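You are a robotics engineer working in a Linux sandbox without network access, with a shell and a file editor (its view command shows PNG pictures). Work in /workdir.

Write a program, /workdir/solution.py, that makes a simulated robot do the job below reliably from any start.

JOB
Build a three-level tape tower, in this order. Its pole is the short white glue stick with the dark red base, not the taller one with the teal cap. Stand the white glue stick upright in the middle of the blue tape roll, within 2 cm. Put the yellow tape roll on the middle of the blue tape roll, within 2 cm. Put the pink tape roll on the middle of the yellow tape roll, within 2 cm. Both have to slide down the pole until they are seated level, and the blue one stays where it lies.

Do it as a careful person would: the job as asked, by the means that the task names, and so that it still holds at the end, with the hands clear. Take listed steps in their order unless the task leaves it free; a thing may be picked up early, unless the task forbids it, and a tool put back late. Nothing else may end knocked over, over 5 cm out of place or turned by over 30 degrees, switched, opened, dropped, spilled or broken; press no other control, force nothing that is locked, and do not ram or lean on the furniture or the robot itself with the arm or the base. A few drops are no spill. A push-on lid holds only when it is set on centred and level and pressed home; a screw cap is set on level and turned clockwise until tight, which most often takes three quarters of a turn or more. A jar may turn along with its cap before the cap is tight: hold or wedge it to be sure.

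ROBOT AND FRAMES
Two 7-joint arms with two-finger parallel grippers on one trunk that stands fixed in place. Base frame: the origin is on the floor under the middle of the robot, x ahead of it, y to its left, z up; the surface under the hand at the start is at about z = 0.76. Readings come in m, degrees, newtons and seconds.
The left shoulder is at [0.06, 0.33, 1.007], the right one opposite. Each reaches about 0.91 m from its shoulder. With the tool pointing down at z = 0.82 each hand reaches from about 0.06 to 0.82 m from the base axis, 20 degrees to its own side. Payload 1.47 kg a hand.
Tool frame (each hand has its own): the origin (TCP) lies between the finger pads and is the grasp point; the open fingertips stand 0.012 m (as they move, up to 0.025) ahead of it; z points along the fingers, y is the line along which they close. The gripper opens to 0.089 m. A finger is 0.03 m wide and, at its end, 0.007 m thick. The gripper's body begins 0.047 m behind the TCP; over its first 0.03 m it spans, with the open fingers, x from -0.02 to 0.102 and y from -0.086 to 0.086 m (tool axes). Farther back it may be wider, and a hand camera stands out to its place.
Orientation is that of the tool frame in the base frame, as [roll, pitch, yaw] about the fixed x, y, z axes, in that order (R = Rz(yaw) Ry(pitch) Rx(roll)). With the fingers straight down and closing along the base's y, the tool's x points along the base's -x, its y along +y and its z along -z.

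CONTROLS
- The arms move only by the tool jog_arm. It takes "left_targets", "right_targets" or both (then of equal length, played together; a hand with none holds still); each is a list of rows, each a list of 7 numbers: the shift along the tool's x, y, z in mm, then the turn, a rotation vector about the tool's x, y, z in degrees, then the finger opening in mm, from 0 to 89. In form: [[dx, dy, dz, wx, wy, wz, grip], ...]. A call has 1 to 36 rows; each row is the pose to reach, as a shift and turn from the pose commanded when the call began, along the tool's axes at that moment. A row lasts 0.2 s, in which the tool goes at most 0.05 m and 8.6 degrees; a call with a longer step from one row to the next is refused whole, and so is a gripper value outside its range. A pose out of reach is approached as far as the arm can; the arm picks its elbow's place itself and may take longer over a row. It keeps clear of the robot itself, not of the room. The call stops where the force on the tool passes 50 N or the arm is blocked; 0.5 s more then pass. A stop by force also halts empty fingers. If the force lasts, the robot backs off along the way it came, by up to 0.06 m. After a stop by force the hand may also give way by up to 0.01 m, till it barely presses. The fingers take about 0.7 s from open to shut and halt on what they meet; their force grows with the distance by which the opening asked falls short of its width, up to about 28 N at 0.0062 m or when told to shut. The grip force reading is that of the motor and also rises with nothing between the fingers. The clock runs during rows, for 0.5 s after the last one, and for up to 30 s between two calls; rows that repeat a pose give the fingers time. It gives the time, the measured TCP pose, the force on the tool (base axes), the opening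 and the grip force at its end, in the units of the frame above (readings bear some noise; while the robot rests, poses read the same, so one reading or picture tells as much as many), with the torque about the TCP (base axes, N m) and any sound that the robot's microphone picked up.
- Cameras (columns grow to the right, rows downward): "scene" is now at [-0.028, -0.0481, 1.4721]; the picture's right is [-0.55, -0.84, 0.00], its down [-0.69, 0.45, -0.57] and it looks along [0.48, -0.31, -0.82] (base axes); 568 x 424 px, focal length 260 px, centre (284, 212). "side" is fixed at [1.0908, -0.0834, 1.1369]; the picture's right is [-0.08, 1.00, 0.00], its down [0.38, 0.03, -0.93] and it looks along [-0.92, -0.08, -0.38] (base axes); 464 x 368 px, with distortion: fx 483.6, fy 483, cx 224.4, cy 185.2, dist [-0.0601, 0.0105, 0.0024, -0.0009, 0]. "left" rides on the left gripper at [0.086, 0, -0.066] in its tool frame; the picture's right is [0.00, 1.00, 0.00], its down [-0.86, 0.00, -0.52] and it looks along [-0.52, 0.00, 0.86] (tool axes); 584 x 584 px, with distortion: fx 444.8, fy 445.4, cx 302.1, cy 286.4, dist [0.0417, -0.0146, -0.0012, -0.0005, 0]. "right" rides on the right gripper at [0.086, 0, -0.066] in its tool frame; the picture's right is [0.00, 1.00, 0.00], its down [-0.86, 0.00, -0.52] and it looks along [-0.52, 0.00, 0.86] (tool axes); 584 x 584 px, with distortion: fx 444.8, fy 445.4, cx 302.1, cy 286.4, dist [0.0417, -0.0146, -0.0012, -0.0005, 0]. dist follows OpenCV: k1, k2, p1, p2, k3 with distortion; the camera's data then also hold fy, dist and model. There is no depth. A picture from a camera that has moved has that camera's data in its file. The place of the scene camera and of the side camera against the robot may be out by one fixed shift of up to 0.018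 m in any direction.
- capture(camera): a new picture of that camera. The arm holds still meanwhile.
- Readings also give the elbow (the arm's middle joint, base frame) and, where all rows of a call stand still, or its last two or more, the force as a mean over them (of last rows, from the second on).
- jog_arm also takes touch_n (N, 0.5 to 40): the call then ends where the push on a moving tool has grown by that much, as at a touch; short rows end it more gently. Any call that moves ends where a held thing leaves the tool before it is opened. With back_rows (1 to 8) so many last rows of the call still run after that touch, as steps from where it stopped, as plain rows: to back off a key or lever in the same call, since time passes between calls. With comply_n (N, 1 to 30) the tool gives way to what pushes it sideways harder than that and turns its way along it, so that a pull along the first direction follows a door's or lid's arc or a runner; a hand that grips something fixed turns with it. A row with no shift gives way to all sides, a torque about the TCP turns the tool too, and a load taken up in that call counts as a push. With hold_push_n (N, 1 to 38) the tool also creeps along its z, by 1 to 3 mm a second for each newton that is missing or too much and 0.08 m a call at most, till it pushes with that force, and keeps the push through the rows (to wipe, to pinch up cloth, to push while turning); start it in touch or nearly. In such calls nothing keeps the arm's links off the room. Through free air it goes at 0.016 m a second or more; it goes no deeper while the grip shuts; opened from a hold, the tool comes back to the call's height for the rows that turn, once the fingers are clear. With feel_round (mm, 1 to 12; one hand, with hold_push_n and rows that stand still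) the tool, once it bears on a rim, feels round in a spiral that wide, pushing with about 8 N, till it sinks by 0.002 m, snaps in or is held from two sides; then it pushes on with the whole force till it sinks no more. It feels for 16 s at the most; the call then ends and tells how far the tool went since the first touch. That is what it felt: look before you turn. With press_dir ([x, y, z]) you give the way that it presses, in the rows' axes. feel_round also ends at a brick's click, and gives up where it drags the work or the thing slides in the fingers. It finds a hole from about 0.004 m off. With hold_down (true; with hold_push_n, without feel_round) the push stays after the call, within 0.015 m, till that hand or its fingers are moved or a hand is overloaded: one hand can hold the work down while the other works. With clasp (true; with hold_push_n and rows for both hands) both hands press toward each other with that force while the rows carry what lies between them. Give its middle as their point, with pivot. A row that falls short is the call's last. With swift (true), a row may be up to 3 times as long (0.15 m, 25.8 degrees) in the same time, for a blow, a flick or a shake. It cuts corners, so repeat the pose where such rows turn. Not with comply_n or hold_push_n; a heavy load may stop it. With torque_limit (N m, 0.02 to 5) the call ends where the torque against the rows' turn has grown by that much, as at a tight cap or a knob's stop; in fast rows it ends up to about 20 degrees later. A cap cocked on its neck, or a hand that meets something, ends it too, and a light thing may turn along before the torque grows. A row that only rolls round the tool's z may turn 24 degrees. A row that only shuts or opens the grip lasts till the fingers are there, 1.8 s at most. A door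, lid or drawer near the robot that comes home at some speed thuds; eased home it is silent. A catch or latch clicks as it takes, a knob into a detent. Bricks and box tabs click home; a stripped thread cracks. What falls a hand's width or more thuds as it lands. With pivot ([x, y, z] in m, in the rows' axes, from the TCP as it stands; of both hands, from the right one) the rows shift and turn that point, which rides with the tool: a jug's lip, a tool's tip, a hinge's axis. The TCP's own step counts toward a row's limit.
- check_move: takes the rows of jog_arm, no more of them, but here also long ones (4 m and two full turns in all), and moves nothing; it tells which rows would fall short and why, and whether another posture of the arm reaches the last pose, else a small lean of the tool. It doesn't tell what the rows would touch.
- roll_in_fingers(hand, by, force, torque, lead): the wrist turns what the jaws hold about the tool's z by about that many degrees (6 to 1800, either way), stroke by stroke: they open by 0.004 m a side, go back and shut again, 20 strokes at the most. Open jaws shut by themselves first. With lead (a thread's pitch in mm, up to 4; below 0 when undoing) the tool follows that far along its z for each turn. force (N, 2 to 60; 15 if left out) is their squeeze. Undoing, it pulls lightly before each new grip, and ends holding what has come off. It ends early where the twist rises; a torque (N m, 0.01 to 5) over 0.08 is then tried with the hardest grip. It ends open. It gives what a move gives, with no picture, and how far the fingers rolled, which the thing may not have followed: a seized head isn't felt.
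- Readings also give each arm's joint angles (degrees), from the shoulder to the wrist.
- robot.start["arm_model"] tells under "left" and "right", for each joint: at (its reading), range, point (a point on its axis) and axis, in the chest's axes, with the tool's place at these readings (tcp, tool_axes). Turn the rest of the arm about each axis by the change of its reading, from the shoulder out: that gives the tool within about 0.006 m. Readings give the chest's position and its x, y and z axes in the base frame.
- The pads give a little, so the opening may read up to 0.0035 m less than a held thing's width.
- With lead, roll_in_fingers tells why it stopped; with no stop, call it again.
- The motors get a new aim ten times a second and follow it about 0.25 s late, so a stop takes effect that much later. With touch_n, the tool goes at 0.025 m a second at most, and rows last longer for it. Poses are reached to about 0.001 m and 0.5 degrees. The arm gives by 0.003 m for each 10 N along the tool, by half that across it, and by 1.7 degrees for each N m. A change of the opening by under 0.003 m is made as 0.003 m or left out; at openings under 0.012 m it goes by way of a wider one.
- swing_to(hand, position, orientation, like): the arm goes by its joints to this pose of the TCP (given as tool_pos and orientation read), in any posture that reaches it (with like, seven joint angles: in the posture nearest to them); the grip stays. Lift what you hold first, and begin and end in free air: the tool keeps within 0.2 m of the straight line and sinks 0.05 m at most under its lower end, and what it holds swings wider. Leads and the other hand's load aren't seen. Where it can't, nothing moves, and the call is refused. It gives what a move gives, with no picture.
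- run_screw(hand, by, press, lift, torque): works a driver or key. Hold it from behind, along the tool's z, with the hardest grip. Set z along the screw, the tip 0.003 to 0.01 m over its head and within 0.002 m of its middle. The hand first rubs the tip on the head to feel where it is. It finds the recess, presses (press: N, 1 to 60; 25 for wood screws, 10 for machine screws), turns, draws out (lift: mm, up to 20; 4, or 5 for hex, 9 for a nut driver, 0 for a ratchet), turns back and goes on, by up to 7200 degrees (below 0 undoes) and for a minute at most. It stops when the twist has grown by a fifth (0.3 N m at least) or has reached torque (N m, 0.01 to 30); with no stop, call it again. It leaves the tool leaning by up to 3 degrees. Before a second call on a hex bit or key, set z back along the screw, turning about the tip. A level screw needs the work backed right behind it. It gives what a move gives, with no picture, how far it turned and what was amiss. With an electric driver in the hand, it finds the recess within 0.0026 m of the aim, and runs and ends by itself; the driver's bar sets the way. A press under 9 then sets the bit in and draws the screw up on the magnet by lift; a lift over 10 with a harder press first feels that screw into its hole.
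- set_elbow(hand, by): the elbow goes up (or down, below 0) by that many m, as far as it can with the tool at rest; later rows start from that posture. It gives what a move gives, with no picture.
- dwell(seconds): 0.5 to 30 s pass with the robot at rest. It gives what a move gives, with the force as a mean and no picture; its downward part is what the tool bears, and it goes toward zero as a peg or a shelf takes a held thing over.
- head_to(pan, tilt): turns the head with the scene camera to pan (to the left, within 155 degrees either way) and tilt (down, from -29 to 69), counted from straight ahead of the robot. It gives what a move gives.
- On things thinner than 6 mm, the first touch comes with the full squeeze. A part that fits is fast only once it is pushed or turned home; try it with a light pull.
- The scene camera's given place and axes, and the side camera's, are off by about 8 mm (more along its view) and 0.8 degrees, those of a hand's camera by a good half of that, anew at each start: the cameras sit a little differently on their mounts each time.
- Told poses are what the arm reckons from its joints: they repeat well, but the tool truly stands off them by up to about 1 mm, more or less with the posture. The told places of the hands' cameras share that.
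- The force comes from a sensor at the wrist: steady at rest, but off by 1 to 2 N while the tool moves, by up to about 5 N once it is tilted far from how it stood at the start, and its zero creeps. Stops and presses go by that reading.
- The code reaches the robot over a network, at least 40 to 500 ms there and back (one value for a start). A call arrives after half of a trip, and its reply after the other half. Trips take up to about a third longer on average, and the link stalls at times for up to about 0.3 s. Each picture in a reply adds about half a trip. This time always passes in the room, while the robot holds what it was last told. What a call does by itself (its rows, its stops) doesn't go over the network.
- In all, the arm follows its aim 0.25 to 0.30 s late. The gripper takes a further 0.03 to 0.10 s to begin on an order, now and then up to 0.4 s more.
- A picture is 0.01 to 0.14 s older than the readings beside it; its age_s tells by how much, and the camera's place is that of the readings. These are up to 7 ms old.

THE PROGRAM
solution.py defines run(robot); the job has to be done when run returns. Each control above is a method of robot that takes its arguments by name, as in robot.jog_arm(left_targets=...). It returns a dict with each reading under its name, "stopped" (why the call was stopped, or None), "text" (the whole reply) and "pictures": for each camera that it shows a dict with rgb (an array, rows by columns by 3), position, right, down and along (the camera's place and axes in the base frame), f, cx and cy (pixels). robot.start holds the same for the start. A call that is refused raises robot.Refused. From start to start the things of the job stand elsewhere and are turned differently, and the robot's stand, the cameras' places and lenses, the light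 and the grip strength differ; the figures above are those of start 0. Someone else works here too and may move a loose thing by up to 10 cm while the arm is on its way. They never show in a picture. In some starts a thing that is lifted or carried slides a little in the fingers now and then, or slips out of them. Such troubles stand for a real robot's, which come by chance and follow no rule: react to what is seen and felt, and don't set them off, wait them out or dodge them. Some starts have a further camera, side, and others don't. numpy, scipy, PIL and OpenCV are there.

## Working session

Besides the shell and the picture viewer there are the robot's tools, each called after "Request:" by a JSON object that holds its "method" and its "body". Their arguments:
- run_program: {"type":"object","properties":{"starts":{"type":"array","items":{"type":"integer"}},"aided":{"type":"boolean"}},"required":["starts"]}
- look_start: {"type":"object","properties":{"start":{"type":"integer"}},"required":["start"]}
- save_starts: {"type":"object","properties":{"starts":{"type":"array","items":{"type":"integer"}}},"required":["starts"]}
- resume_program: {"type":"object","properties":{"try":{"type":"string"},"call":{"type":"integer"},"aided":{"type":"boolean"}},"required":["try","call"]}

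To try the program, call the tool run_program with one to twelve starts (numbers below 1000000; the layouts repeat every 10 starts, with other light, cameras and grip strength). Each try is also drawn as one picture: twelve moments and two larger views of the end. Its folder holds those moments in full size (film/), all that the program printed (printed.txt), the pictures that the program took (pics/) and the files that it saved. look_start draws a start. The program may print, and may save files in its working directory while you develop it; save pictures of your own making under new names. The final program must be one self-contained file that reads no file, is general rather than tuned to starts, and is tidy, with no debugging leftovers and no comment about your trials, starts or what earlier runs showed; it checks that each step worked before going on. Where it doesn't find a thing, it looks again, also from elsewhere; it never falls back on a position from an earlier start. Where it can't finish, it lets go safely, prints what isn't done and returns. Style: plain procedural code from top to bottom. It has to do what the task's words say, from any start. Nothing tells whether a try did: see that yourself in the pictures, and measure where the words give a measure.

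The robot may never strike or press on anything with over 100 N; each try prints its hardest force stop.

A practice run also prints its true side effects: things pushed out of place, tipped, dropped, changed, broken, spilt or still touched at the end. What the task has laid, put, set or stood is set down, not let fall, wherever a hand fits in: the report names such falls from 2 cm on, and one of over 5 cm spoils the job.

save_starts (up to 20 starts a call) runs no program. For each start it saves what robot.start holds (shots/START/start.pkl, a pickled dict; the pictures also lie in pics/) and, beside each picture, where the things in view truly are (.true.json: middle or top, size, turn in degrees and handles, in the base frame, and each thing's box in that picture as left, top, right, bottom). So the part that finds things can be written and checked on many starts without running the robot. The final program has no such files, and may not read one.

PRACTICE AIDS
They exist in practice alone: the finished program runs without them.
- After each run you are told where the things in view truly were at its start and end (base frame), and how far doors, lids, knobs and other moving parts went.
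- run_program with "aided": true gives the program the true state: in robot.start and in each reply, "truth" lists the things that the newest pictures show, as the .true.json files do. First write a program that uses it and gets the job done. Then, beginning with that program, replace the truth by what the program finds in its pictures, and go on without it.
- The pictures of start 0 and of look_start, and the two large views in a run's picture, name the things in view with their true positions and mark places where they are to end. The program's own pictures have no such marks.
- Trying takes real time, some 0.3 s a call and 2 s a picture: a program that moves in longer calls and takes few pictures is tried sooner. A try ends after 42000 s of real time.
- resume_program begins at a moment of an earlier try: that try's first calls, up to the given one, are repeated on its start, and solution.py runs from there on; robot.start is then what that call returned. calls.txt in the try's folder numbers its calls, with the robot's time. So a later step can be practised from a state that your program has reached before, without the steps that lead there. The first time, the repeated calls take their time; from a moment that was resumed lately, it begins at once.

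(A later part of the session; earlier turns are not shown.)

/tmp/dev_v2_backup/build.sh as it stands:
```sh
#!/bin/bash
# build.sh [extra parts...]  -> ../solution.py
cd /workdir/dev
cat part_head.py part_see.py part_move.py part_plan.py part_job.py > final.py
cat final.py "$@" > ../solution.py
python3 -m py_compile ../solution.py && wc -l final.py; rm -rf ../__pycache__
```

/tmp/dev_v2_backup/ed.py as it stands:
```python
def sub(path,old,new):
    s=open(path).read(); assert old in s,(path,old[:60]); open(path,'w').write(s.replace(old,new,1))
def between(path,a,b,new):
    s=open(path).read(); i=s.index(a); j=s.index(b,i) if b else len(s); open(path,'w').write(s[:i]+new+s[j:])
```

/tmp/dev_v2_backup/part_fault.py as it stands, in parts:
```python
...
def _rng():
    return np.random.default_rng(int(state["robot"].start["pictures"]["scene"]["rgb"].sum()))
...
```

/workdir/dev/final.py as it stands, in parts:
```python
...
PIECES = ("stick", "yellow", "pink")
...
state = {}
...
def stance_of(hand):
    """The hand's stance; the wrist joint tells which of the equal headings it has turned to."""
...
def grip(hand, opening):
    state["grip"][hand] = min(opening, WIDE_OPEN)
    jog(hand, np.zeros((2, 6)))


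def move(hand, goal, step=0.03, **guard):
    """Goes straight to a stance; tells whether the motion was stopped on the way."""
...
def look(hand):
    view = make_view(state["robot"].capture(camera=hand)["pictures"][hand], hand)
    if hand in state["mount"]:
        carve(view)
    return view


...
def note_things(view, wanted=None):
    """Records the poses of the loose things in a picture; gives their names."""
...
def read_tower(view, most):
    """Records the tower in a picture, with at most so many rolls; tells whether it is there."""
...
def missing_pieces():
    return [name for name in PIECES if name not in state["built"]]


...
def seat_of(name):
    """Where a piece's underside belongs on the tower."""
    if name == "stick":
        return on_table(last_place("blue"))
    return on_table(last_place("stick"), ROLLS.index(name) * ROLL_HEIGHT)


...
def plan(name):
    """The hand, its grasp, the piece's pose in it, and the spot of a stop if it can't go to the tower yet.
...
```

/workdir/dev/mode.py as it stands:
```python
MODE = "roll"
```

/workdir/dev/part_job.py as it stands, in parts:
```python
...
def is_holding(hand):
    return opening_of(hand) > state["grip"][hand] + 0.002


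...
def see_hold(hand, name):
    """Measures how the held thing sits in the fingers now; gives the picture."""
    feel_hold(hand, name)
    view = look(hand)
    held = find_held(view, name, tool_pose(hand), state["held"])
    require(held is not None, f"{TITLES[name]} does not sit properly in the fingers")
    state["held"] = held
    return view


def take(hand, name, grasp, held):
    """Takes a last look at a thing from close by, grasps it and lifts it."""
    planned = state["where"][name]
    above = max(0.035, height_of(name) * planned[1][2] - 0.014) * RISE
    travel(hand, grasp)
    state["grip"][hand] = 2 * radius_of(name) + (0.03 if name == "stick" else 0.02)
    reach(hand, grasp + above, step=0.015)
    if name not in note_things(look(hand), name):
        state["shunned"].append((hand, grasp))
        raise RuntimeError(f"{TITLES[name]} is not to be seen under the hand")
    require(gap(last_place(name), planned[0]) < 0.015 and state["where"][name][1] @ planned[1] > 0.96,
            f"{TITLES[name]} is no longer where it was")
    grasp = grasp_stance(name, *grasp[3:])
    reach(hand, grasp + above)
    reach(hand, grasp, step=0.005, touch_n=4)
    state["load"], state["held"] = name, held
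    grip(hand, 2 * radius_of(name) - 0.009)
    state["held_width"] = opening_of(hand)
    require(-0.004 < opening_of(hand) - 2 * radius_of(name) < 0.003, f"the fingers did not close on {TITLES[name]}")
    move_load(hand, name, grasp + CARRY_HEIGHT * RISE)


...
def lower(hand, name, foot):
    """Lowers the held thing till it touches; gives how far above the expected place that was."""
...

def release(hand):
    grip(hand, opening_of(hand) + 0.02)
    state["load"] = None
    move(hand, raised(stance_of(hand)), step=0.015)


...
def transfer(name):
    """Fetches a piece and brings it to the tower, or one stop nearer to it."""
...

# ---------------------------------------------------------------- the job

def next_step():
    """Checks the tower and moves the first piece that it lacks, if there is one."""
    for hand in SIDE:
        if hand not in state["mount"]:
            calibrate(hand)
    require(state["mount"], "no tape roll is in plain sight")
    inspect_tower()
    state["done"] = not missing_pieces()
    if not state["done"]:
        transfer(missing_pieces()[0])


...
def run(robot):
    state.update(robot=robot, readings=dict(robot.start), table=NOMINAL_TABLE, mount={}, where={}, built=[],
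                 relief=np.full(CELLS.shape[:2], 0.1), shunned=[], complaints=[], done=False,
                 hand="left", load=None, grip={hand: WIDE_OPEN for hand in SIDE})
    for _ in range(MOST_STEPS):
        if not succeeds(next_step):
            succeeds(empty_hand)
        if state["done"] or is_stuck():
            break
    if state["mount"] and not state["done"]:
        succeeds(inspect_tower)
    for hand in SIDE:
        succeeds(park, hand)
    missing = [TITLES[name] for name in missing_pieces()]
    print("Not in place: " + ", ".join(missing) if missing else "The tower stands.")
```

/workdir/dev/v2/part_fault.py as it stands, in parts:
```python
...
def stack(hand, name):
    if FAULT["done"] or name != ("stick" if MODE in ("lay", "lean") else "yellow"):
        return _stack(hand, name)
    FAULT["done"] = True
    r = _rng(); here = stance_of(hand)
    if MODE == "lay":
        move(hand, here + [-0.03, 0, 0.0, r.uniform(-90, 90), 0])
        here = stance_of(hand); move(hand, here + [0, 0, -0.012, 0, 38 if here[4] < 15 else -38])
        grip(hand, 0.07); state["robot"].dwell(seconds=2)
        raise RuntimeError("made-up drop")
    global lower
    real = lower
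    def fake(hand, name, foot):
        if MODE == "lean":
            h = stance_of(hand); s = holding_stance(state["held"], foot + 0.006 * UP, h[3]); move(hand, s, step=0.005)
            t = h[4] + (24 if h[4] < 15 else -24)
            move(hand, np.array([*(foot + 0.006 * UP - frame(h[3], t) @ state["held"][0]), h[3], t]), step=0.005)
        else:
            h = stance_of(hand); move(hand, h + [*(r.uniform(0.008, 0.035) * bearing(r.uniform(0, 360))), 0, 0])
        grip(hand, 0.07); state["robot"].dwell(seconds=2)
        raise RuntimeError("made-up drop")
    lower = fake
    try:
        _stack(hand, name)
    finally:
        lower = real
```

View /workdir/view/a.png

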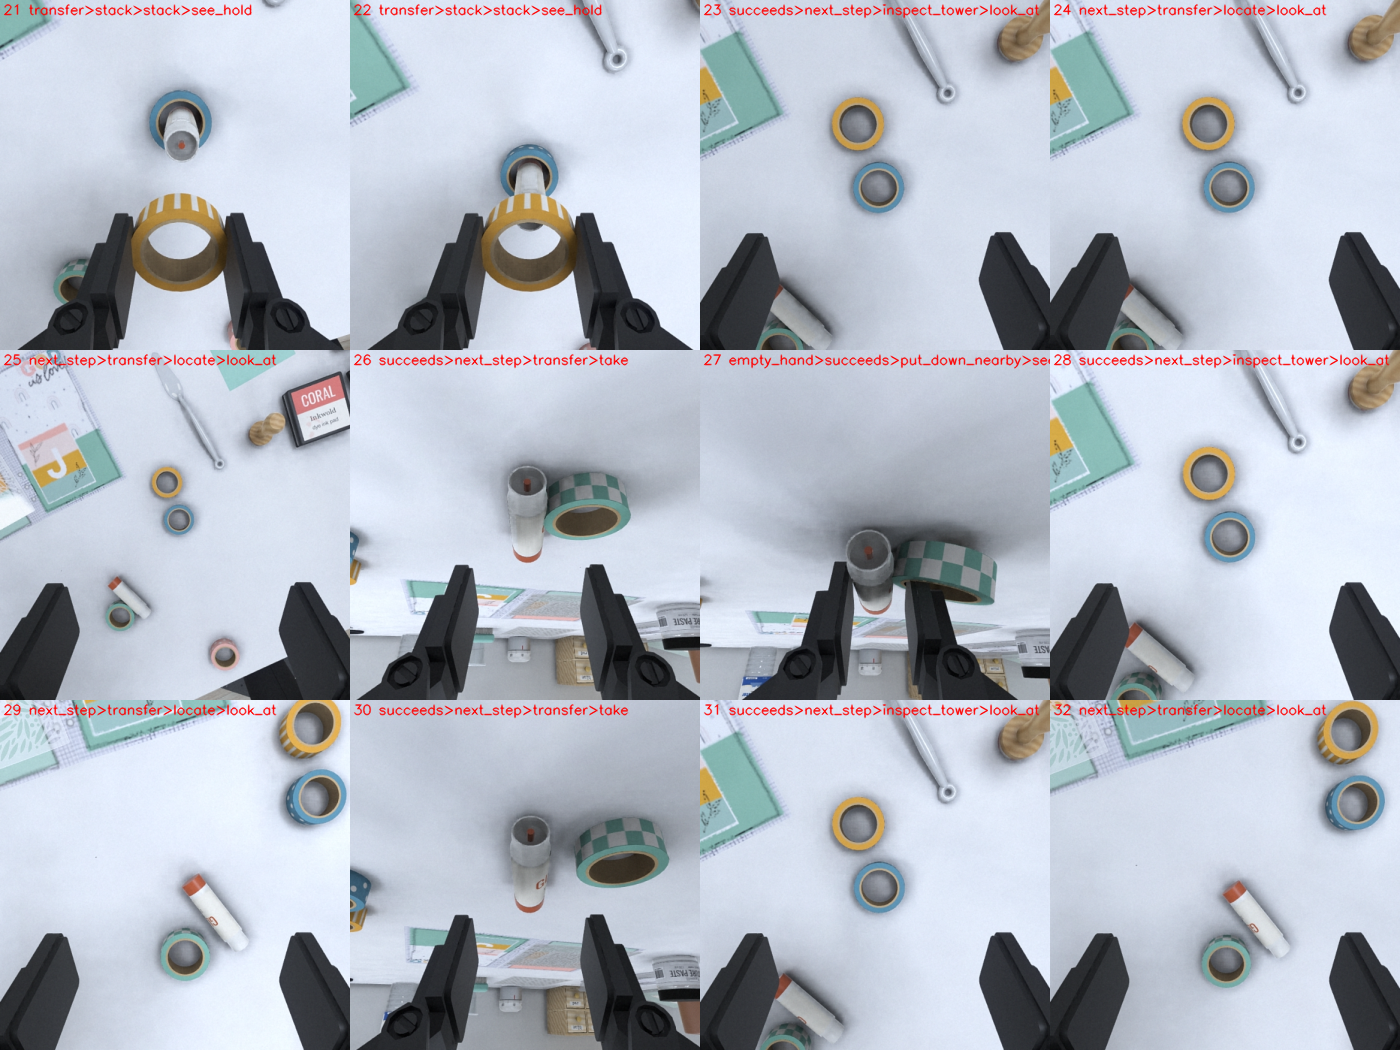

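```bash
cd /workdir && grep -v "where {\|fit_tipped\|note_things" runs/012_start44/detail.txt | awk '/plan \[.stick/{f=1} f' | cut -c1-190 | sed -n 1,82p | sed 's/ j \[[^]]*\]//' | sed "s/, ('yellow.*//"; echo; grep -B12 -A2 "did not get" runs/012_start49/detail.txt | cut -c1-260
```

```text
* plan ['stick'] -> ['right', [0.6675, -0.0967, 0.8188, 21.0109, 10.0], [[-0.008, 0.0, 0.0587], [0.1736, 0.0, -0.9848]], None] 0.2s
  #29 57.8 r n3 [ 0.6679 -0.097   0.8991] [-180  -10   21] o 0.0889 F [0.0, 0.0, -0.3]  
  #30 59.1 r n3 [ 0.6666 -0.0964  0.8789] [180 -10  21] o 0.0488 F [-0.2, -0.1, -0.3]  
 #31 pic 12 succeeds>next_step>transfer>take [('stick', [0.67, -0.096, 0.797], 0)
  #32 61.1 r n2 [ 0.6686 -0.0971  0.879 ] [-180  -10   21] o 0.0488 F [0.2, -0.3, -0.3]  
  #33 64.6 r n14 [ 0.6681 -0.0965  0.8187] [180 -10  21] o 0.0488 F [-0.4, -0.1, -0.1]  
  #34 66.2 r n2 [ 0.6679 -0.0966  0.8185] [180 -10  21] o 0.0187 F [-0.4, -0.2, -0.1]  
  #35 67.8 r n4 [ 0.6678 -0.0969  0.8498] [180 -10  21] o 0.0187 F [0.2, 0.0, -0.4]  
 #36 pic 13 transfer>stack>stack>see_hold [('stick', [0.67, -0.096, 0.828], 0)
* find_held ['stick'] -> [[-0.0076, -0.0004, 0.0575], [0.1858, 0.0015, -0.9826]] 0.3s
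  #37 70.4 r n6 [ 0.6453 -0.1559  0.8468] [-180  -10   22] o 0.0187 F [-0.1, -0.1, -0.2]  
  #38 72.2 r n5 [ 0.6208 -0.2018  0.8474] [-180  -10   22] o 0.0187 F [-0.1, 0.1, -0.6]  
  #39 73.8 r n4 [ 0.5896 -0.2222  0.8476] [180 -10  23] o 0.0187 F [0.0, -0.3, -0.4]  
  #40 75.3 r n4 [ 0.5535 -0.2167  0.8473] [180 -10  23] o 0.0165 F [0.0, 0.0, 0.4]  
PRINT Setback: the glue stick has slipped in the fingers
 #41 pic 14 empty_hand>succeeds>put_down_nearby>see_hold [('stick', [0.555, -0.216, 0.797], 0)
* find_held ['stick'] -> [[-0.0128, 0.0001, 0.0842], [0.1963, -0.0032, -0.9805]] 0.3s
  #42 77.2 r n2 [ 0.5522 -0.217   0.851 ] [-180  -11   23] o 0.0165 F [0.0, -0.1, -0.3]  
  #43 79.1 r n16 [ 0.5521 -0.2168  0.8474] [180 -12  23] o 0.0165 F [0.2, -0.1, 0.1] stopped in row 6 (right hand): the force on the tool changed by as much a
* lower ['right', 'stick'] -> 0.0027 4.2s
  #44 80.5 r n2 [ 0.5521 -0.2168  0.8474] [180 -12  23] o 0.0367 F [0.0, -0.2, 0.0]  
  #45 82.3 r n5 [ 0.5519 -0.2178  0.9002] [180 -12  23] o 0.0367 F [-0.2, -0.1, -0.2]  
  #46 84.0 r n5 [ 0.4896 -0.1331  0.8988] [-180  -18   25] o 0.0889 F [-0.3, -0.3, -0.7]  
 #47 pic 15 succeeds>next_step>inspect_tower>look_at [('stick', [0.555, -0.216, 0.797], 0)
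* read_tower [3] -> True 0.1s
  #48 86.2 r n5 [ 0.5422 -0.2187  0.9   ] [180 -20  13] o 0.0889 F [-0.2, -0.3, -0.2]  
 #49 pic 16 next_step>transfer>locate>look_at [('stick', [0.555, -0.216, 0.797], 0)
* plan ['stick'] -> ['right', [0.5551, -0.2158, 0.819, 12.9919, 0.0], [[0.0, 0.0, 0.0594], [0.0, 0.0, -1.0]], None] 0.2s
  #50 88.8 r n4 [ 0.555  -0.2153  0.9006] [180   0  13] o 0.0889 F [0.1, 0.1, -0.2]  
  #51 90.2 r n3 [ 0.5551 -0.2166  0.8784] [180   0  13] o 0.0488 F [-0.3, 0.2, -0.2]  
 #52 pic 17 succeeds>next_step>transfer>take [('stick', [0.555, -0.216, 0.797], 0)
  #53 92.1 r n2 [ 0.5556 -0.2153  0.8787] [180   0  13] o 0.0488 F [-0.3, 0.2, -0.2]  
  #54 95.4 r n13 [ 0.5552 -0.2158  0.819 ] [180   0  13] o 0.0488 F [-0.2, 0.2, -0.1]  
  #55 97.0 r n2 [ 0.5552 -0.2157  0.8193] [180   0  13] o 0.0187 F [-0.2, 0.1, 0.2]  
  #56 98.4 r n3 [ 0.5557 -0.2159  0.8493] [180   0  13] o 0.0187 F [0.1, -0.1, -0.7]  
 #57 pic 18 transfer>stack>stack>see_hold [('stick', [0.555, -0.216, 0.827], 0)
* find_held ['stick'] -> [[-0.0008, -0.0, 0.0606], [-0.0107, 0.0006, -0.9999]] 0.2s
  #58 100.6 r n4 [ 0.524  -0.2021  0.8501] [-180    0   23] o 0.0165 F [0.1, 0.1, 0.2]  
PRINT Setback: the glue stick has slipped in the fingers
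 #59 pic 19 empty_hand>succeeds>put_down_nearby>see_hold [('stick', [0.524, -0.2, 0.797], 2)
* find_held ['stick'] -> [[0.0014, -0.0029, 0.0884], [0.0346, 0.0276, -0.999]] 0.2s
  #60 102.6 r n3 [ 0.5215 -0.2029  0.8536] [180  -2  23] o 0.0165 F [0.0, -0.2, -0.2]  
  #61 104.7 r n15 [ 0.5217 -0.2028  0.8499] [180  -2  23] o 0.0165 F [-0.1, 0.1, 0.5] stopped in row 7 (right hand): the force on the tool changed by as much 
* lower ['right', 'stick'] -> 0.002 4.9s
  #62 106.1 r n2 [ 0.5217 -0.2028  0.8499] [180  -2  23] o 0.0367 F [-0.1, 0.2, 0.1]  
  #63 107.9 r n5 [ 0.5219 -0.2033  0.9   ] [180  -2  23] o 0.0367 F [-0.1, 0.0, -0.4]  
  #64 109.5 r n4 [ 0.4894 -0.1329  0.8998] [-180  -18   25] o 0.0889 F [0.1, -0.2, -0.5]  
 #65 pic 20 succeeds>next_step>inspect_tower>look_at [('stick', [0.524, -0.199, 0.797], 0)
* read_tower [3] -> True 0.1s
  #66 111.5 r n4 [ 0.5088 -0.207   0.8994] [-180  -18   15] o 0.0889 F [-0.3, -0.3, -0.5]  
 #67 pic 21 next_step>transfer>locate>look_at [('stick', [0.524, -0.199, 0.797], 0)
* plan ['stick'] -> ['right', [0.5238, -0.1988, 0.819, 15.7906, 0.0], [[0.0, 0.0, 0.0594], [0.0, 0.0, -1.0]], None] 0.2s
  #68 113.9 r n4 [ 0.5241 -0.1982  0.8996] [-180    0   16] o 0.0889 F [-0.2, -0.4, 0.0]  
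  #69 115.3 r n3 [ 0.5244 -0.199   0.8791] [-180    0   16] o 0.0488 F [-0.1, 0.1, 0.1]  
 #70 pic 22 succeeds>next_step>transfer>take [('stick', [0.524, -0.199, 0.797], 0)
  #71 117.2 r n2 [ 0.5234 -0.1989  0.8793] [-180    0   16] o 0.0488 F [-0.1, 0.1, 0.0]  
  #72 120.8 r n14 [ 0.5241 -0.1996  0.8187] [-180    0   16] o 0.0488 F [-0.1, -0.2, 0.2]  
  #73 122.4 r n2 [ 0.5243 -0.1996  0.8189] [-180    0   16] o 0.0187 F [-0.3, -0.2, 0.1]  
  #74 124.0 r n4 [ 0.5231 -0.1992  0.8488] [-180    0   16] o 0.0187 F [0.0, 0.1, -0.2]  
 #75 pic 23 transfer>stack>stack>see_hold [('stick', [0.523, -0.199, 0.827], 0)
* find_held ['stick'] -> [[-0.0012, -0.0001, 0.0607], [-0.0143, 0.0021, -0.9999]] 0.2s
  #76 126.2 r n4 [ 0.4969 -0.1807  0.85  ] [-180    0   30] o 0.0187 F [0.1, -0.2, -0.1]  
  #77 127.5 r n2 [ 0.4969 -0.1807  0.8605] [-180    0   30] o 0.0099 F [0.2, 0.0, 0.7] stopped in row 2 (right hand): the held thing left the tool; the comman
PRINT Setback: the glue stick has slipped in the fingers
  #78 128.9 r n2 [ 0.4968 -0.1807  0.861 ] [-180    0   30] o 0.0299 F [-0.3, -0.1, 1.4]  
  #79 130.5 r n4 [ 0.4968 -0.1809  0.8995] [-180    0   30] o 0.0299 F [0.0, -0.1, -0.4]  
  #80 132.2 r n4 [ 0.4905 -0.1321  0.8997] [180 -19  24] o 0.0884 F [0.3, 0.0, -0.1]  
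 #81 pic 24 succeeds>next_step>inspect_tower>look_at [('stick', [0.489, -0.174, 0.797], 0)
* read_tower [3] -> True 0.1s
  #82 134.1 r n3 [ 0.4811 -0.1869  0.8986] [-180  -16   19] o 0.0884 F [0.1, 0.1, -0.2]  
 #83 pic 25 next_step>transfer>locate>look_at [('stick', [0.489, -0.174, 0.797], 0)
* plan ['stick'] -> ['right', [0.4887, -0.174, 0.819, 19.9938, 0.0], [[0.0, 0.0, 0.0594], [0.0, 0.0, -1.0]], None] 0.1s
  #84 136.4 r n4 [ 0.4892 -0.1742  0.9001] [180   0  20] o 0.0884 F [0.1, 0.0, 0.0]  
  #85 137.8 r n3 [ 0.4881 -0.1743  0.8786] [-180    0   20] o 0.0495 F [0.4, 0.2, -0.1]  
 #86 pic 26 succeeds>next_step>transfer>take [('stick', [0.489, -0.174, 0.797], 0)
  #87 139.7 r n2 [ 0.4893 -0.1732  0.8799] [-180    0   20] o 0.0495 F [0.1, 0.1, 0.3]  
  #88 143.3 r n14 [ 0.4888 -0.174   0.8186] [180   0  20] o 0.0495 F [0.1, -0.1, -0.1]  
  #89 144.9 r n2 [ 0.4889 -0.174   0.8188] [180   0  20] o 0.0187 F [0.2, 0.3, 0.2]  
  #90 146.4 r n4 [ 0.4885 -0.1738  0.8491] [180   0  20] o 0.0187 F [-0.1, 0.3, -0.4]  
 #91 pic 27 transfer>stack>stack>see_hold [('stick', [0.488, -0.174, 0.827], 0)
* find_held ['stick'] -> [[-0.0008, -0.0003, 0.0603], [-0.0114, 0.0062, -0.9999]] 0.3s
  #92 148.5 r n3 [ 0.4888 -0.1737  0.8699] [-180    0   20] o 0.0187 F [-0.1, 0.2, -0.3]  

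* fit_tipped ['yellow'] -> [[[0.7413, 0.0582, 0.7649], [0.2365, -0.051, 0.9703]], 0.8851] 0.9s
* note_things ['yellow'] -> ['yellow'] 1.0s
    where {'stick': [0.7134, 0.008, 0.7598], 'blue': [0.7125, 0.0081, 0.7598], 'yellow': [0.7441, 0.0578, 0.7598], 'green': [0.6698, 0.287, 0.7598], 'pink': [0.6313, -0.1734, 0.7598]} ['blue', 'stick']
* plan ['yellow'] -> ['left', [0.7402, 0.0565, 0.7892, 18.2985, 20.0], [[-0.0063, 0.0, 0.0291], [0.342, 0.0, -0.9397]], None] 0.1s
  #130 200.0 l n7 [0.7405 0.0561 0.8996] [180 -20  18] j [ 46  52 -35  64  16  55  37] o 0.0883 F [0.2, -0.2, -0.1]  
  #131 202.0 l n7 [0.7408 0.0566 0.8251] [180 -20  18] j [ 47  58 -35  68  20  47  36] o 0.0624 F [0.4, -0.4, 0.1]  
 #132 pic 35 succeeds>next_step>transfer>take []
* fit_tipped ['yellow'] -> [[[0.746, 0.0555, 0.7649], [0.0068, 0.2418, 0.9703]], 0.6134] 0.4s
* note_things ['yellow'] -> ['yellow'] 0.5s
    where {'stick': [0.7134, 0.008, 0.7598], 'blue': [0.7125, 0.0081, 0.7598], 'yellow': [0.7437, 0.0573, 0.7598], 'green': [0.6698, 0.287, 0.7598], 'pink': [0.6313, -0.1734, 0.7598]} ['blue', 'stick']
  #133 203.7 l n2 [0.7397 0.0566 0.8243] [180 -20  18] j [ 47  57 -35  68  20  46  36] o 0.0624 F [0.5, -0.4, 0.0]  
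  #134 205.9 l n9 [0.74   0.0558 0.7972] [-180  -20   18] j [ 46  60 -34  68  20  44  36] o 0.0624 F [0.2, -0.3, 0.6] stopped in row 8 (left hand): the force on the tool changed by as much as was asked; the commanded pose now lies on the row's line, as far alo
PRINT Setback: the left hand did not get to where it was sent
  #135 207.5 l n5 [0.739  0.0557 0.8994] [-180  -20   18] j [ 47  52 -36  65  17  55  36] o 0.0883 F [0.3, -0.4, 0.0]  
  #136 209.5 l n7 [0.6995 0.0143 0.9007] [180 -25 -26] j [ 42  37 -20  88  21  33 -13] o 0.0883 F [0.4, -0.2, -0.2]  
```

```bash
cd /workdir/dev && python3 - <<'EOF'
from ed import sub, between
sub('part_job.py','''    if name not in note_things(look(hand), name):
''','''    view = look(hand)
    if not (read_tower(view, 3) if name in state["built"] else name in note_things(view, name)):
''')
sub('part_job.py','''def release(hand):
    grip(''','''def release(hand):
    state["fallen"] = None if is_holding(hand) else state["load"]
    grip(''')
sub('part_job.py','''# ---------------------------------------------------------------- the job
''','''def reseat(name):
    """Takes a piece that has fallen into its place, and seats it properly by touch."""
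    state["fallen"] = None
    hand, grasp, held, _ = plan(name)
    take(hand, name, grasp, held)
    see_hold(hand, name)
    lower(hand, name, seat_of(name))
    release(hand)


# ---------------------------------------------------------------- the job
''')
sub('part_job.py','''    state["done"] = not missing_pieces()
    if not state["done"]:
        transfer(missing_pieces()[0])
''','''    if state["fallen"] in state["built"]:
        reseat(state["fallen"])
    elif missing_pieces():
        transfer(missing_pieces()[0])
    else:
        state["done"] = True
''')
sub('part_job.py','hand="left", load=None,','hand="left", load=None, fallen=None,')
sub('part_fault.py','''        else:
            h = stance_of(hand); move(''','''        elif MODE == "onto":
            pass
        else:
            h = stance_of(hand); move(''')
sub('part_fault.py','''name != ("stick" if MODE in ("lay", "lean") else "yellow")''','''name != ("stick" if MODE in ("lay", "lean") else PIECES[_rng().integers(3)] if MODE == "onto" else "yellow")''')
EOF
echo 'MODE = "onto"' > mode.py; ./build.sh part_dev.py part_fault.py mode.py; sed -n '/^def empty_hand/,/^def transfer/p' part_job.py
```

```text
996 final.py
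def empty_hand():
    """Sets down whatever the working hand still holds, opens it and lifts it clear."""
    hand, name = state["hand"], state["load"]
    if name and is_holding(hand) and not succeeds(put_down_nearby, hand, name) and is_holding(hand):
        here = stance_of(hand)
        move(hand, here + (state["table"] + 0.034 - here[2]) * RISE, step=0.002, touch_n=2)
    if state["load"]:
        release(hand)


def transfer(name):
```

Request:
{"method": "run_program", "body": {"starts": [50,51,53,56], "aided": true}}

```text
start 50: the program ran to its end; ended at 340 s after 185 calls; force stops 0; side effects: none; picture: runs/013_start50/film.png
truly, at the start (base frame, m): empty glue stick middle [0.588, -0.257, 0.797], turned 156.0 degrees; white craft table top [0.85, 0.3, 0.76], turned -90.0 degrees; yellow washi tape middle [0.519, -0.156, 0.767], turned -119.0 degrees; blue washi tape middle [0.628, -0.16, 0.767], turned -90.0 degrees; pink washi tape middle [0.436, -0.076, 0.767], turned 11.0 degrees; green washi tape middle [0.57, 0.075, 0.767], turned -90.0 degrees; ink blending tool middle [0.72, -0.15, 0.797], turned -90.0 degrees; paste spatula middle [0.791, -0.072, 0.769], turned 6.0 degrees; teal ink pad lid middle [0.707, -0.331, 0.773], turned -85.0 degrees; teal ink pad middle [0.707, -0.331, 0.767], turned -85.0 degrees; coral ink pad lid middle [0.712, -0.232, 0.773], turned -97.0 degrees
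truly, at the end (base frame, m): empty glue stick middle [0.612, -0.215, 0.797], turned -165.0 degrees; white craft table top [0.85, 0.3, 0.76], turned -90.0 degrees; yellow washi tape middle [0.519, -0.156, 0.767], turned -119.0 degrees; blue washi tape middle [0.628, -0.16, 0.767], turned -90.0 degrees; pink washi tape middle [0.436, -0.076, 0.767], turned 11.0 degrees; black ink pad lid middle [0.716, -0.435, 0.773], turned -74.0 degrees; black ink pad middle [0.716, -0.435, 0.767], turned -74.0 degrees; teal ink pad lid middle [0.707, -0.331, 0.773], turned -85.0 degrees; teal ink pad middle [0.707, -0.331, 0.767], turned -85.0 degrees; spotted lace butterfly middle [0.746, 0.552, 0.763], its own corners [[0.724, 0.572, 0.763], [0.724, 0.532, 0.763], [0.765, 0.514, 0.763], [0.765, 0.59, 0.763]], 100% lying open; jar lid middle [0.785, 0.423, 0.809], turned -78.0 degrees; texture paste jar middle [0.785, 0.423, 0.786], turned -78.0 degrees; coral ink pad lid middle [0.712, -0.232, 0.773], turned -97.0 degrees
84.1 Setback: made-up drop
99.3 Setback: the glue stick is not to be seen under the hand
112.6 Setback: the glue stick is not to be seen under the hand
184.7 Setback: the right hand did not get to where it was sent
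188.5 Setback: the glue stick has slipped in the fingers
217.8 Setback: the right hand did not get to where it was sent
239.6 Setback: the right hand did not get to where it was sent
265.7 Setback: the right hand did not get to where it was sent
299.3 Setback: the right hand did not get to where it was sent
321.8 Setback: the right hand did not get to where it was sent
333.2 Setback: the right hand did not get to where it was sent
339.7 Not in place: the glue stick, the yellow roll, the pink roll

start 51: the program ran to its end; ended at 591 s after 339 calls; force stops 0; side effects: empty glue stick tipped; picture: runs/013_start51/film.png
truly, at the start (base frame, m): empty glue stick middle [0.756, -0.033, 0.797], turned -68.0 degrees; white craft table top [0.95, 0.3, 0.76], turned -90.0 degrees; yellow washi tape middle [0.559, 0.258, 0.767], turned -112.0 degrees; blue washi tape middle [0.617, -0.078, 0.767], turned -90.0 degrees; pink washi tape middle [0.518, -0.038, 0.767], turned 125.0 degrees; green washi tape middle [0.67, 0.34, 0.767], turned -90.0 degrees
truly, at the end (base frame, m): empty glue stick middle [0.771, -0.181, 0.77], turned 142.0 degrees; white craft table top [0.95, 0.3, 0.76], turned -90.0 degrees; yellow washi tape middle [0.571, -0.097, 0.767], turned 168.0 degrees; blue washi tape middle [0.628, -0.076, 0.767], turned -91.0 degrees; pink washi tape middle [0.518, -0.038, 0.767], turned 125.0 degrees; green washi tape middle [0.67, 0.34, 0.767], turned -90.0 degrees
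66.7 Setback: the glue stick has slipped in the fingers
128.5 Setback: the glue stick has slipped in the fingers
243.4 Setback: the left hand did not get to where it was sent
247.1 Setback: the left hand did not get to where it was sent
283.0 Setback: the right hand did not get to where it was sent
296.4 Setback: the glue stick is not to be seen under the hand
317.6 Setback: the right hand did not get to where it was sent
331.2 Setback: the glue stick is not to be seen under the hand
352.1 Setback: the right hand did not get to where it was sent
364.1 Setback: the right hand did not get to where it was sent
380.4 Setback: the right hand did not get to where it was sent
393.9 Setback: the glue stick is not to be seen under the hand
414.4 Setback: the right hand did not get to where it was sent
427.6 Setback: the glue stick is not to be seen under the hand
448.1 Setback: the right hand did not get to where it was sent
461.4 Setback: the glue stick is not to be seen under the hand
481.8 Setback: the right hand did not get to where it was sent
495.0 Setback: the glue stick is not to be seen under the hand
515.3 Setback: the right hand did not get to where it was sent
528.6 Setback: the glue stick is not to be seen under the hand
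549.0 Setback: the right hand did not get to where it was sent
562.4 Setback: the glue stick is not to be seen under the hand
582.9 Setback: the right hand did not get to where it was sent
591.0 Not in place: the glue stick, the yellow roll, the pink roll

start 53: the program ran to its end; ended at 203 s after 119 calls; force stops 0; side effects: none; picture: runs/013_start53/film.png
truly, at the start (base frame, m): empty glue stick middle [0.722, 0.013, 0.797], turned 82.0 degrees; white craft table top [0.85, 0.3, 0.76], turned -90.0 degrees; yellow washi tape middle [0.659, 0.199, 0.767], turned -13.0 degrees; blue washi tape middle [0.681, 0.098, 0.767], turned -90.0 degrees; pink washi tape middle [0.472, -0.087, 0.767], turned 173.0 degrees; green washi tape middle [0.483, 0.22, 0.767], turned -90.0 degrees; ink blending tool middle [0.72, -0.15, 0.797], turned -90.0 degrees; coral ink pad lid middle [0.712, -0.232, 0.773], turned -97.0 degrees; coral ink pad middle [0.712, -0.232, 0.767], turned -97.0 degrees; jar lid middle [0.785, 0.423, 0.809], turned -78.0 degrees; heart print wing cutout middle [0.7, 0.531, 0.761], its own corners [[0.685, 0.552, 0.76], [0.676, 0.52, 0.761], [0.713, 0.497, 0.765], [0.727, 0.557, 0.76]], 100% lying open; teal ink pad lid middle [0.707, -0.331, 0.773], turned -85.0 degrees; texture paste jar middle [0.785, 0.423, 0.786], turned -78.0 degrees; teal ink pad middle [0.707, -0.331, 0.767], turned -85.0 degrees; paste spatula middle [0.792, -0.072, 0.769], turned 6.0 degrees; small lace butterfly middle [0.715, 0.54, 0.762], its own corners [[0.691, 0.56, 0.761], [0.691, 0.52, 0.762], [0.736, 0.511, 0.763], [0.741, 0.565, 0.761]], 100% lying open
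truly, at the end (base frame, m): empty glue stick middle [0.679, 0.099, 0.797], turned 87.0 degrees; white craft table top [0.85, 0.3, 0.76], turned -90.0 degrees; yellow washi tape middle [0.683, 0.099, 0.782], turned -41.0 degrees; blue washi tape middle [0.682, 0.099, 0.767], turned -90.0 degrees; pink washi tape middle [0.68, 0.097, 0.797], turned -135.0 degrees; green washi tape middle [0.483, 0.22, 0.767], turned -90.0 degrees; black ink pad lid middle [0.716, -0.435, 0.773], turned -74.0 degrees; heart print wing cutout middle [0.7, 0.531, 0.761], its own corners [[0.685, 0.552, 0.76], [0.676, 0.52, 0.761], [0.713, 0.497, 0.765], [0.727, 0.557, 0.76]], 100% lying open; black ink pad middle [0.716, -0.435, 0.767], turned -74.0 degrees; teal ink pad lid middle [0.707, -0.331, 0.773], turned -85.0 degrees; seven-leaf sprig cutout middle [0.709, 0.558, 0.762], its own corners [[0.682, 0.576, 0.763], [0.691, 0.55, 0.762], [0.727, 0.541, 0.762], [0.736, 0.563, 0.762]], 100% lying open; small lace butterfly middle [0.715, 0.54, 0.762], its own corners [[0.691, 0.56, 0.761], [0.691, 0.52, 0.762], [0.736, 0.511, 0.763], [0.741, 0.565, 0.761]], 100% lying open; teal ink pad middle [0.707, -0.331, 0.767], turned -85.0 degrees; long rose cutout middle [0.734, 0.548, 0.761], its own corners [[0.693, 0.576, 0.761], [0.721, 0.531, 0.761], [0.78, 0.526, 0.761], [0.716, 0.581, 0.761]], 100% lying open; spotted lace butterfly middle [0.746, 0.552, 0.763], its own corners [[0.724, 0.572, 0.763], [0.724, 0.532, 0.763], [0.765, 0.514, 0.763], [0.765, 0.59, 0.763]], 100% lying open; jar lid middle [0.785, 0.423, 0.809], turned -78.0 degrees
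170.1 Setback: made-up drop
203.2 The tower stands.

start 56: the program ran to its end; ended at 477 s after 252 calls; force stops 0; side effects: empty glue stick tipped; empty glue stick on the floor; empty glue stick was dropped, not set down; picture: runs/013_start56/film.png
truly, at the start (base frame, m): empty glue stick middle [0.683, 0.156, 0.797], turned -119.0 degrees; white craft table top [0.85, 0.35, 0.76], turned -90.0 degrees; yellow washi tape middle [0.614, 0.336, 0.767], turned -16.0 degrees; blue washi tape middle [0.418, 0.124, 0.767], turned -90.0 degrees; pink washi tape middle [0.592, -0.092, 0.767], turned 33.0 degrees; ink blending tool middle [0.72, -0.1, 0.797], turned -90.0 degrees; green washi tape middle [0.57, 0.223, 0.767], turned -90.0 degrees; coral ink pad lid middle [0.712, -0.182, 0.773], turned -97.0 degrees; coral ink pad middle [0.712, -0.182, 0.767], turned -97.0 degrees; paste spatula middle [0.792, -0.022, 0.769], turned 6.0 degrees; teal ink pad lid middle [0.707, -0.281, 0.773], turned -85.0 degrees; teal ink pad middle [0.707, -0.281, 0.767], turned -85.0 degrees
truly, at the end (base frame, m): empty glue stick middle [0.246, 0.22, 0.01], turned -21.0 degrees; white craft table top [0.85, 0.35, 0.76], turned -90.0 degrees; yellow washi tape middle [0.614, 0.336, 0.767], turned -16.0 degrees; blue washi tape middle [0.418, 0.124, 0.767], turned -90.0 degrees; pink washi tape middle [0.592, -0.092, 0.767], turned 33.0 degrees; green washi tape middle [0.57, 0.223, 0.767], turned -90.0 degrees; black ink pad lid middle [0.716, -0.385, 0.773], turned -74.0 degrees; heart print wing cutout middle [0.7, 0.581, 0.761], its own corners [[0.685, 0.602, 0.76], [0.676, 0.57, 0.761], [0.713, 0.547, 0.765], [0.727, 0.607, 0.76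]], 100% lying open; small lace butterfly middle [0.715, 0.59, 0.762], its own corners [[0.691, 0.61, 0.761], [0.691, 0.569, 0.762], [0.736, 0.561, 0.763], [0.741, 0.614, 0.761]], 100% lying open; seven-leaf sprig cutout middle [0.709, 0.608, 0.762], its own corners [[0.682, 0.626, 0.763], [0.691, 0.599, 0.762], [0.727, 0.591, 0.762], [0.736, 0.613, 0.762]], 100% lying open; teal ink pad lid middle [0.707, -0.281, 0.773], turned -85.0 degrees; jar lid middle [0.785, 0.473, 0.809], turned -78.0 degrees; spotted lace butterfly middle [0.746, 0.602, 0.763], its own corners [[0.724, 0.622, 0.763], [0.724, 0.582, 0.763], [0.765, 0.564, 0.763], [0.765, 0.64, 0.763]], 100% lying open; texture paste jar middle [0.785, 0.473, 0.786], turned -78.0 degrees
88.1 Setback: made-up drop
154.8 Setback: the glue stick is nowhere to be seen
218.3 Setback: the glue stick is nowhere to be seen
280.7 Setback: the glue stick is nowhere to be seen
343.1 Setback: the glue stick is nowhere to be seen
404.9 Setback: the glue stick is nowhere to be seen
466.0 Setback: the glue stick is nowhere to be seen
476.6 Not in place: the glue stick, the yellow roll, the pink roll
```

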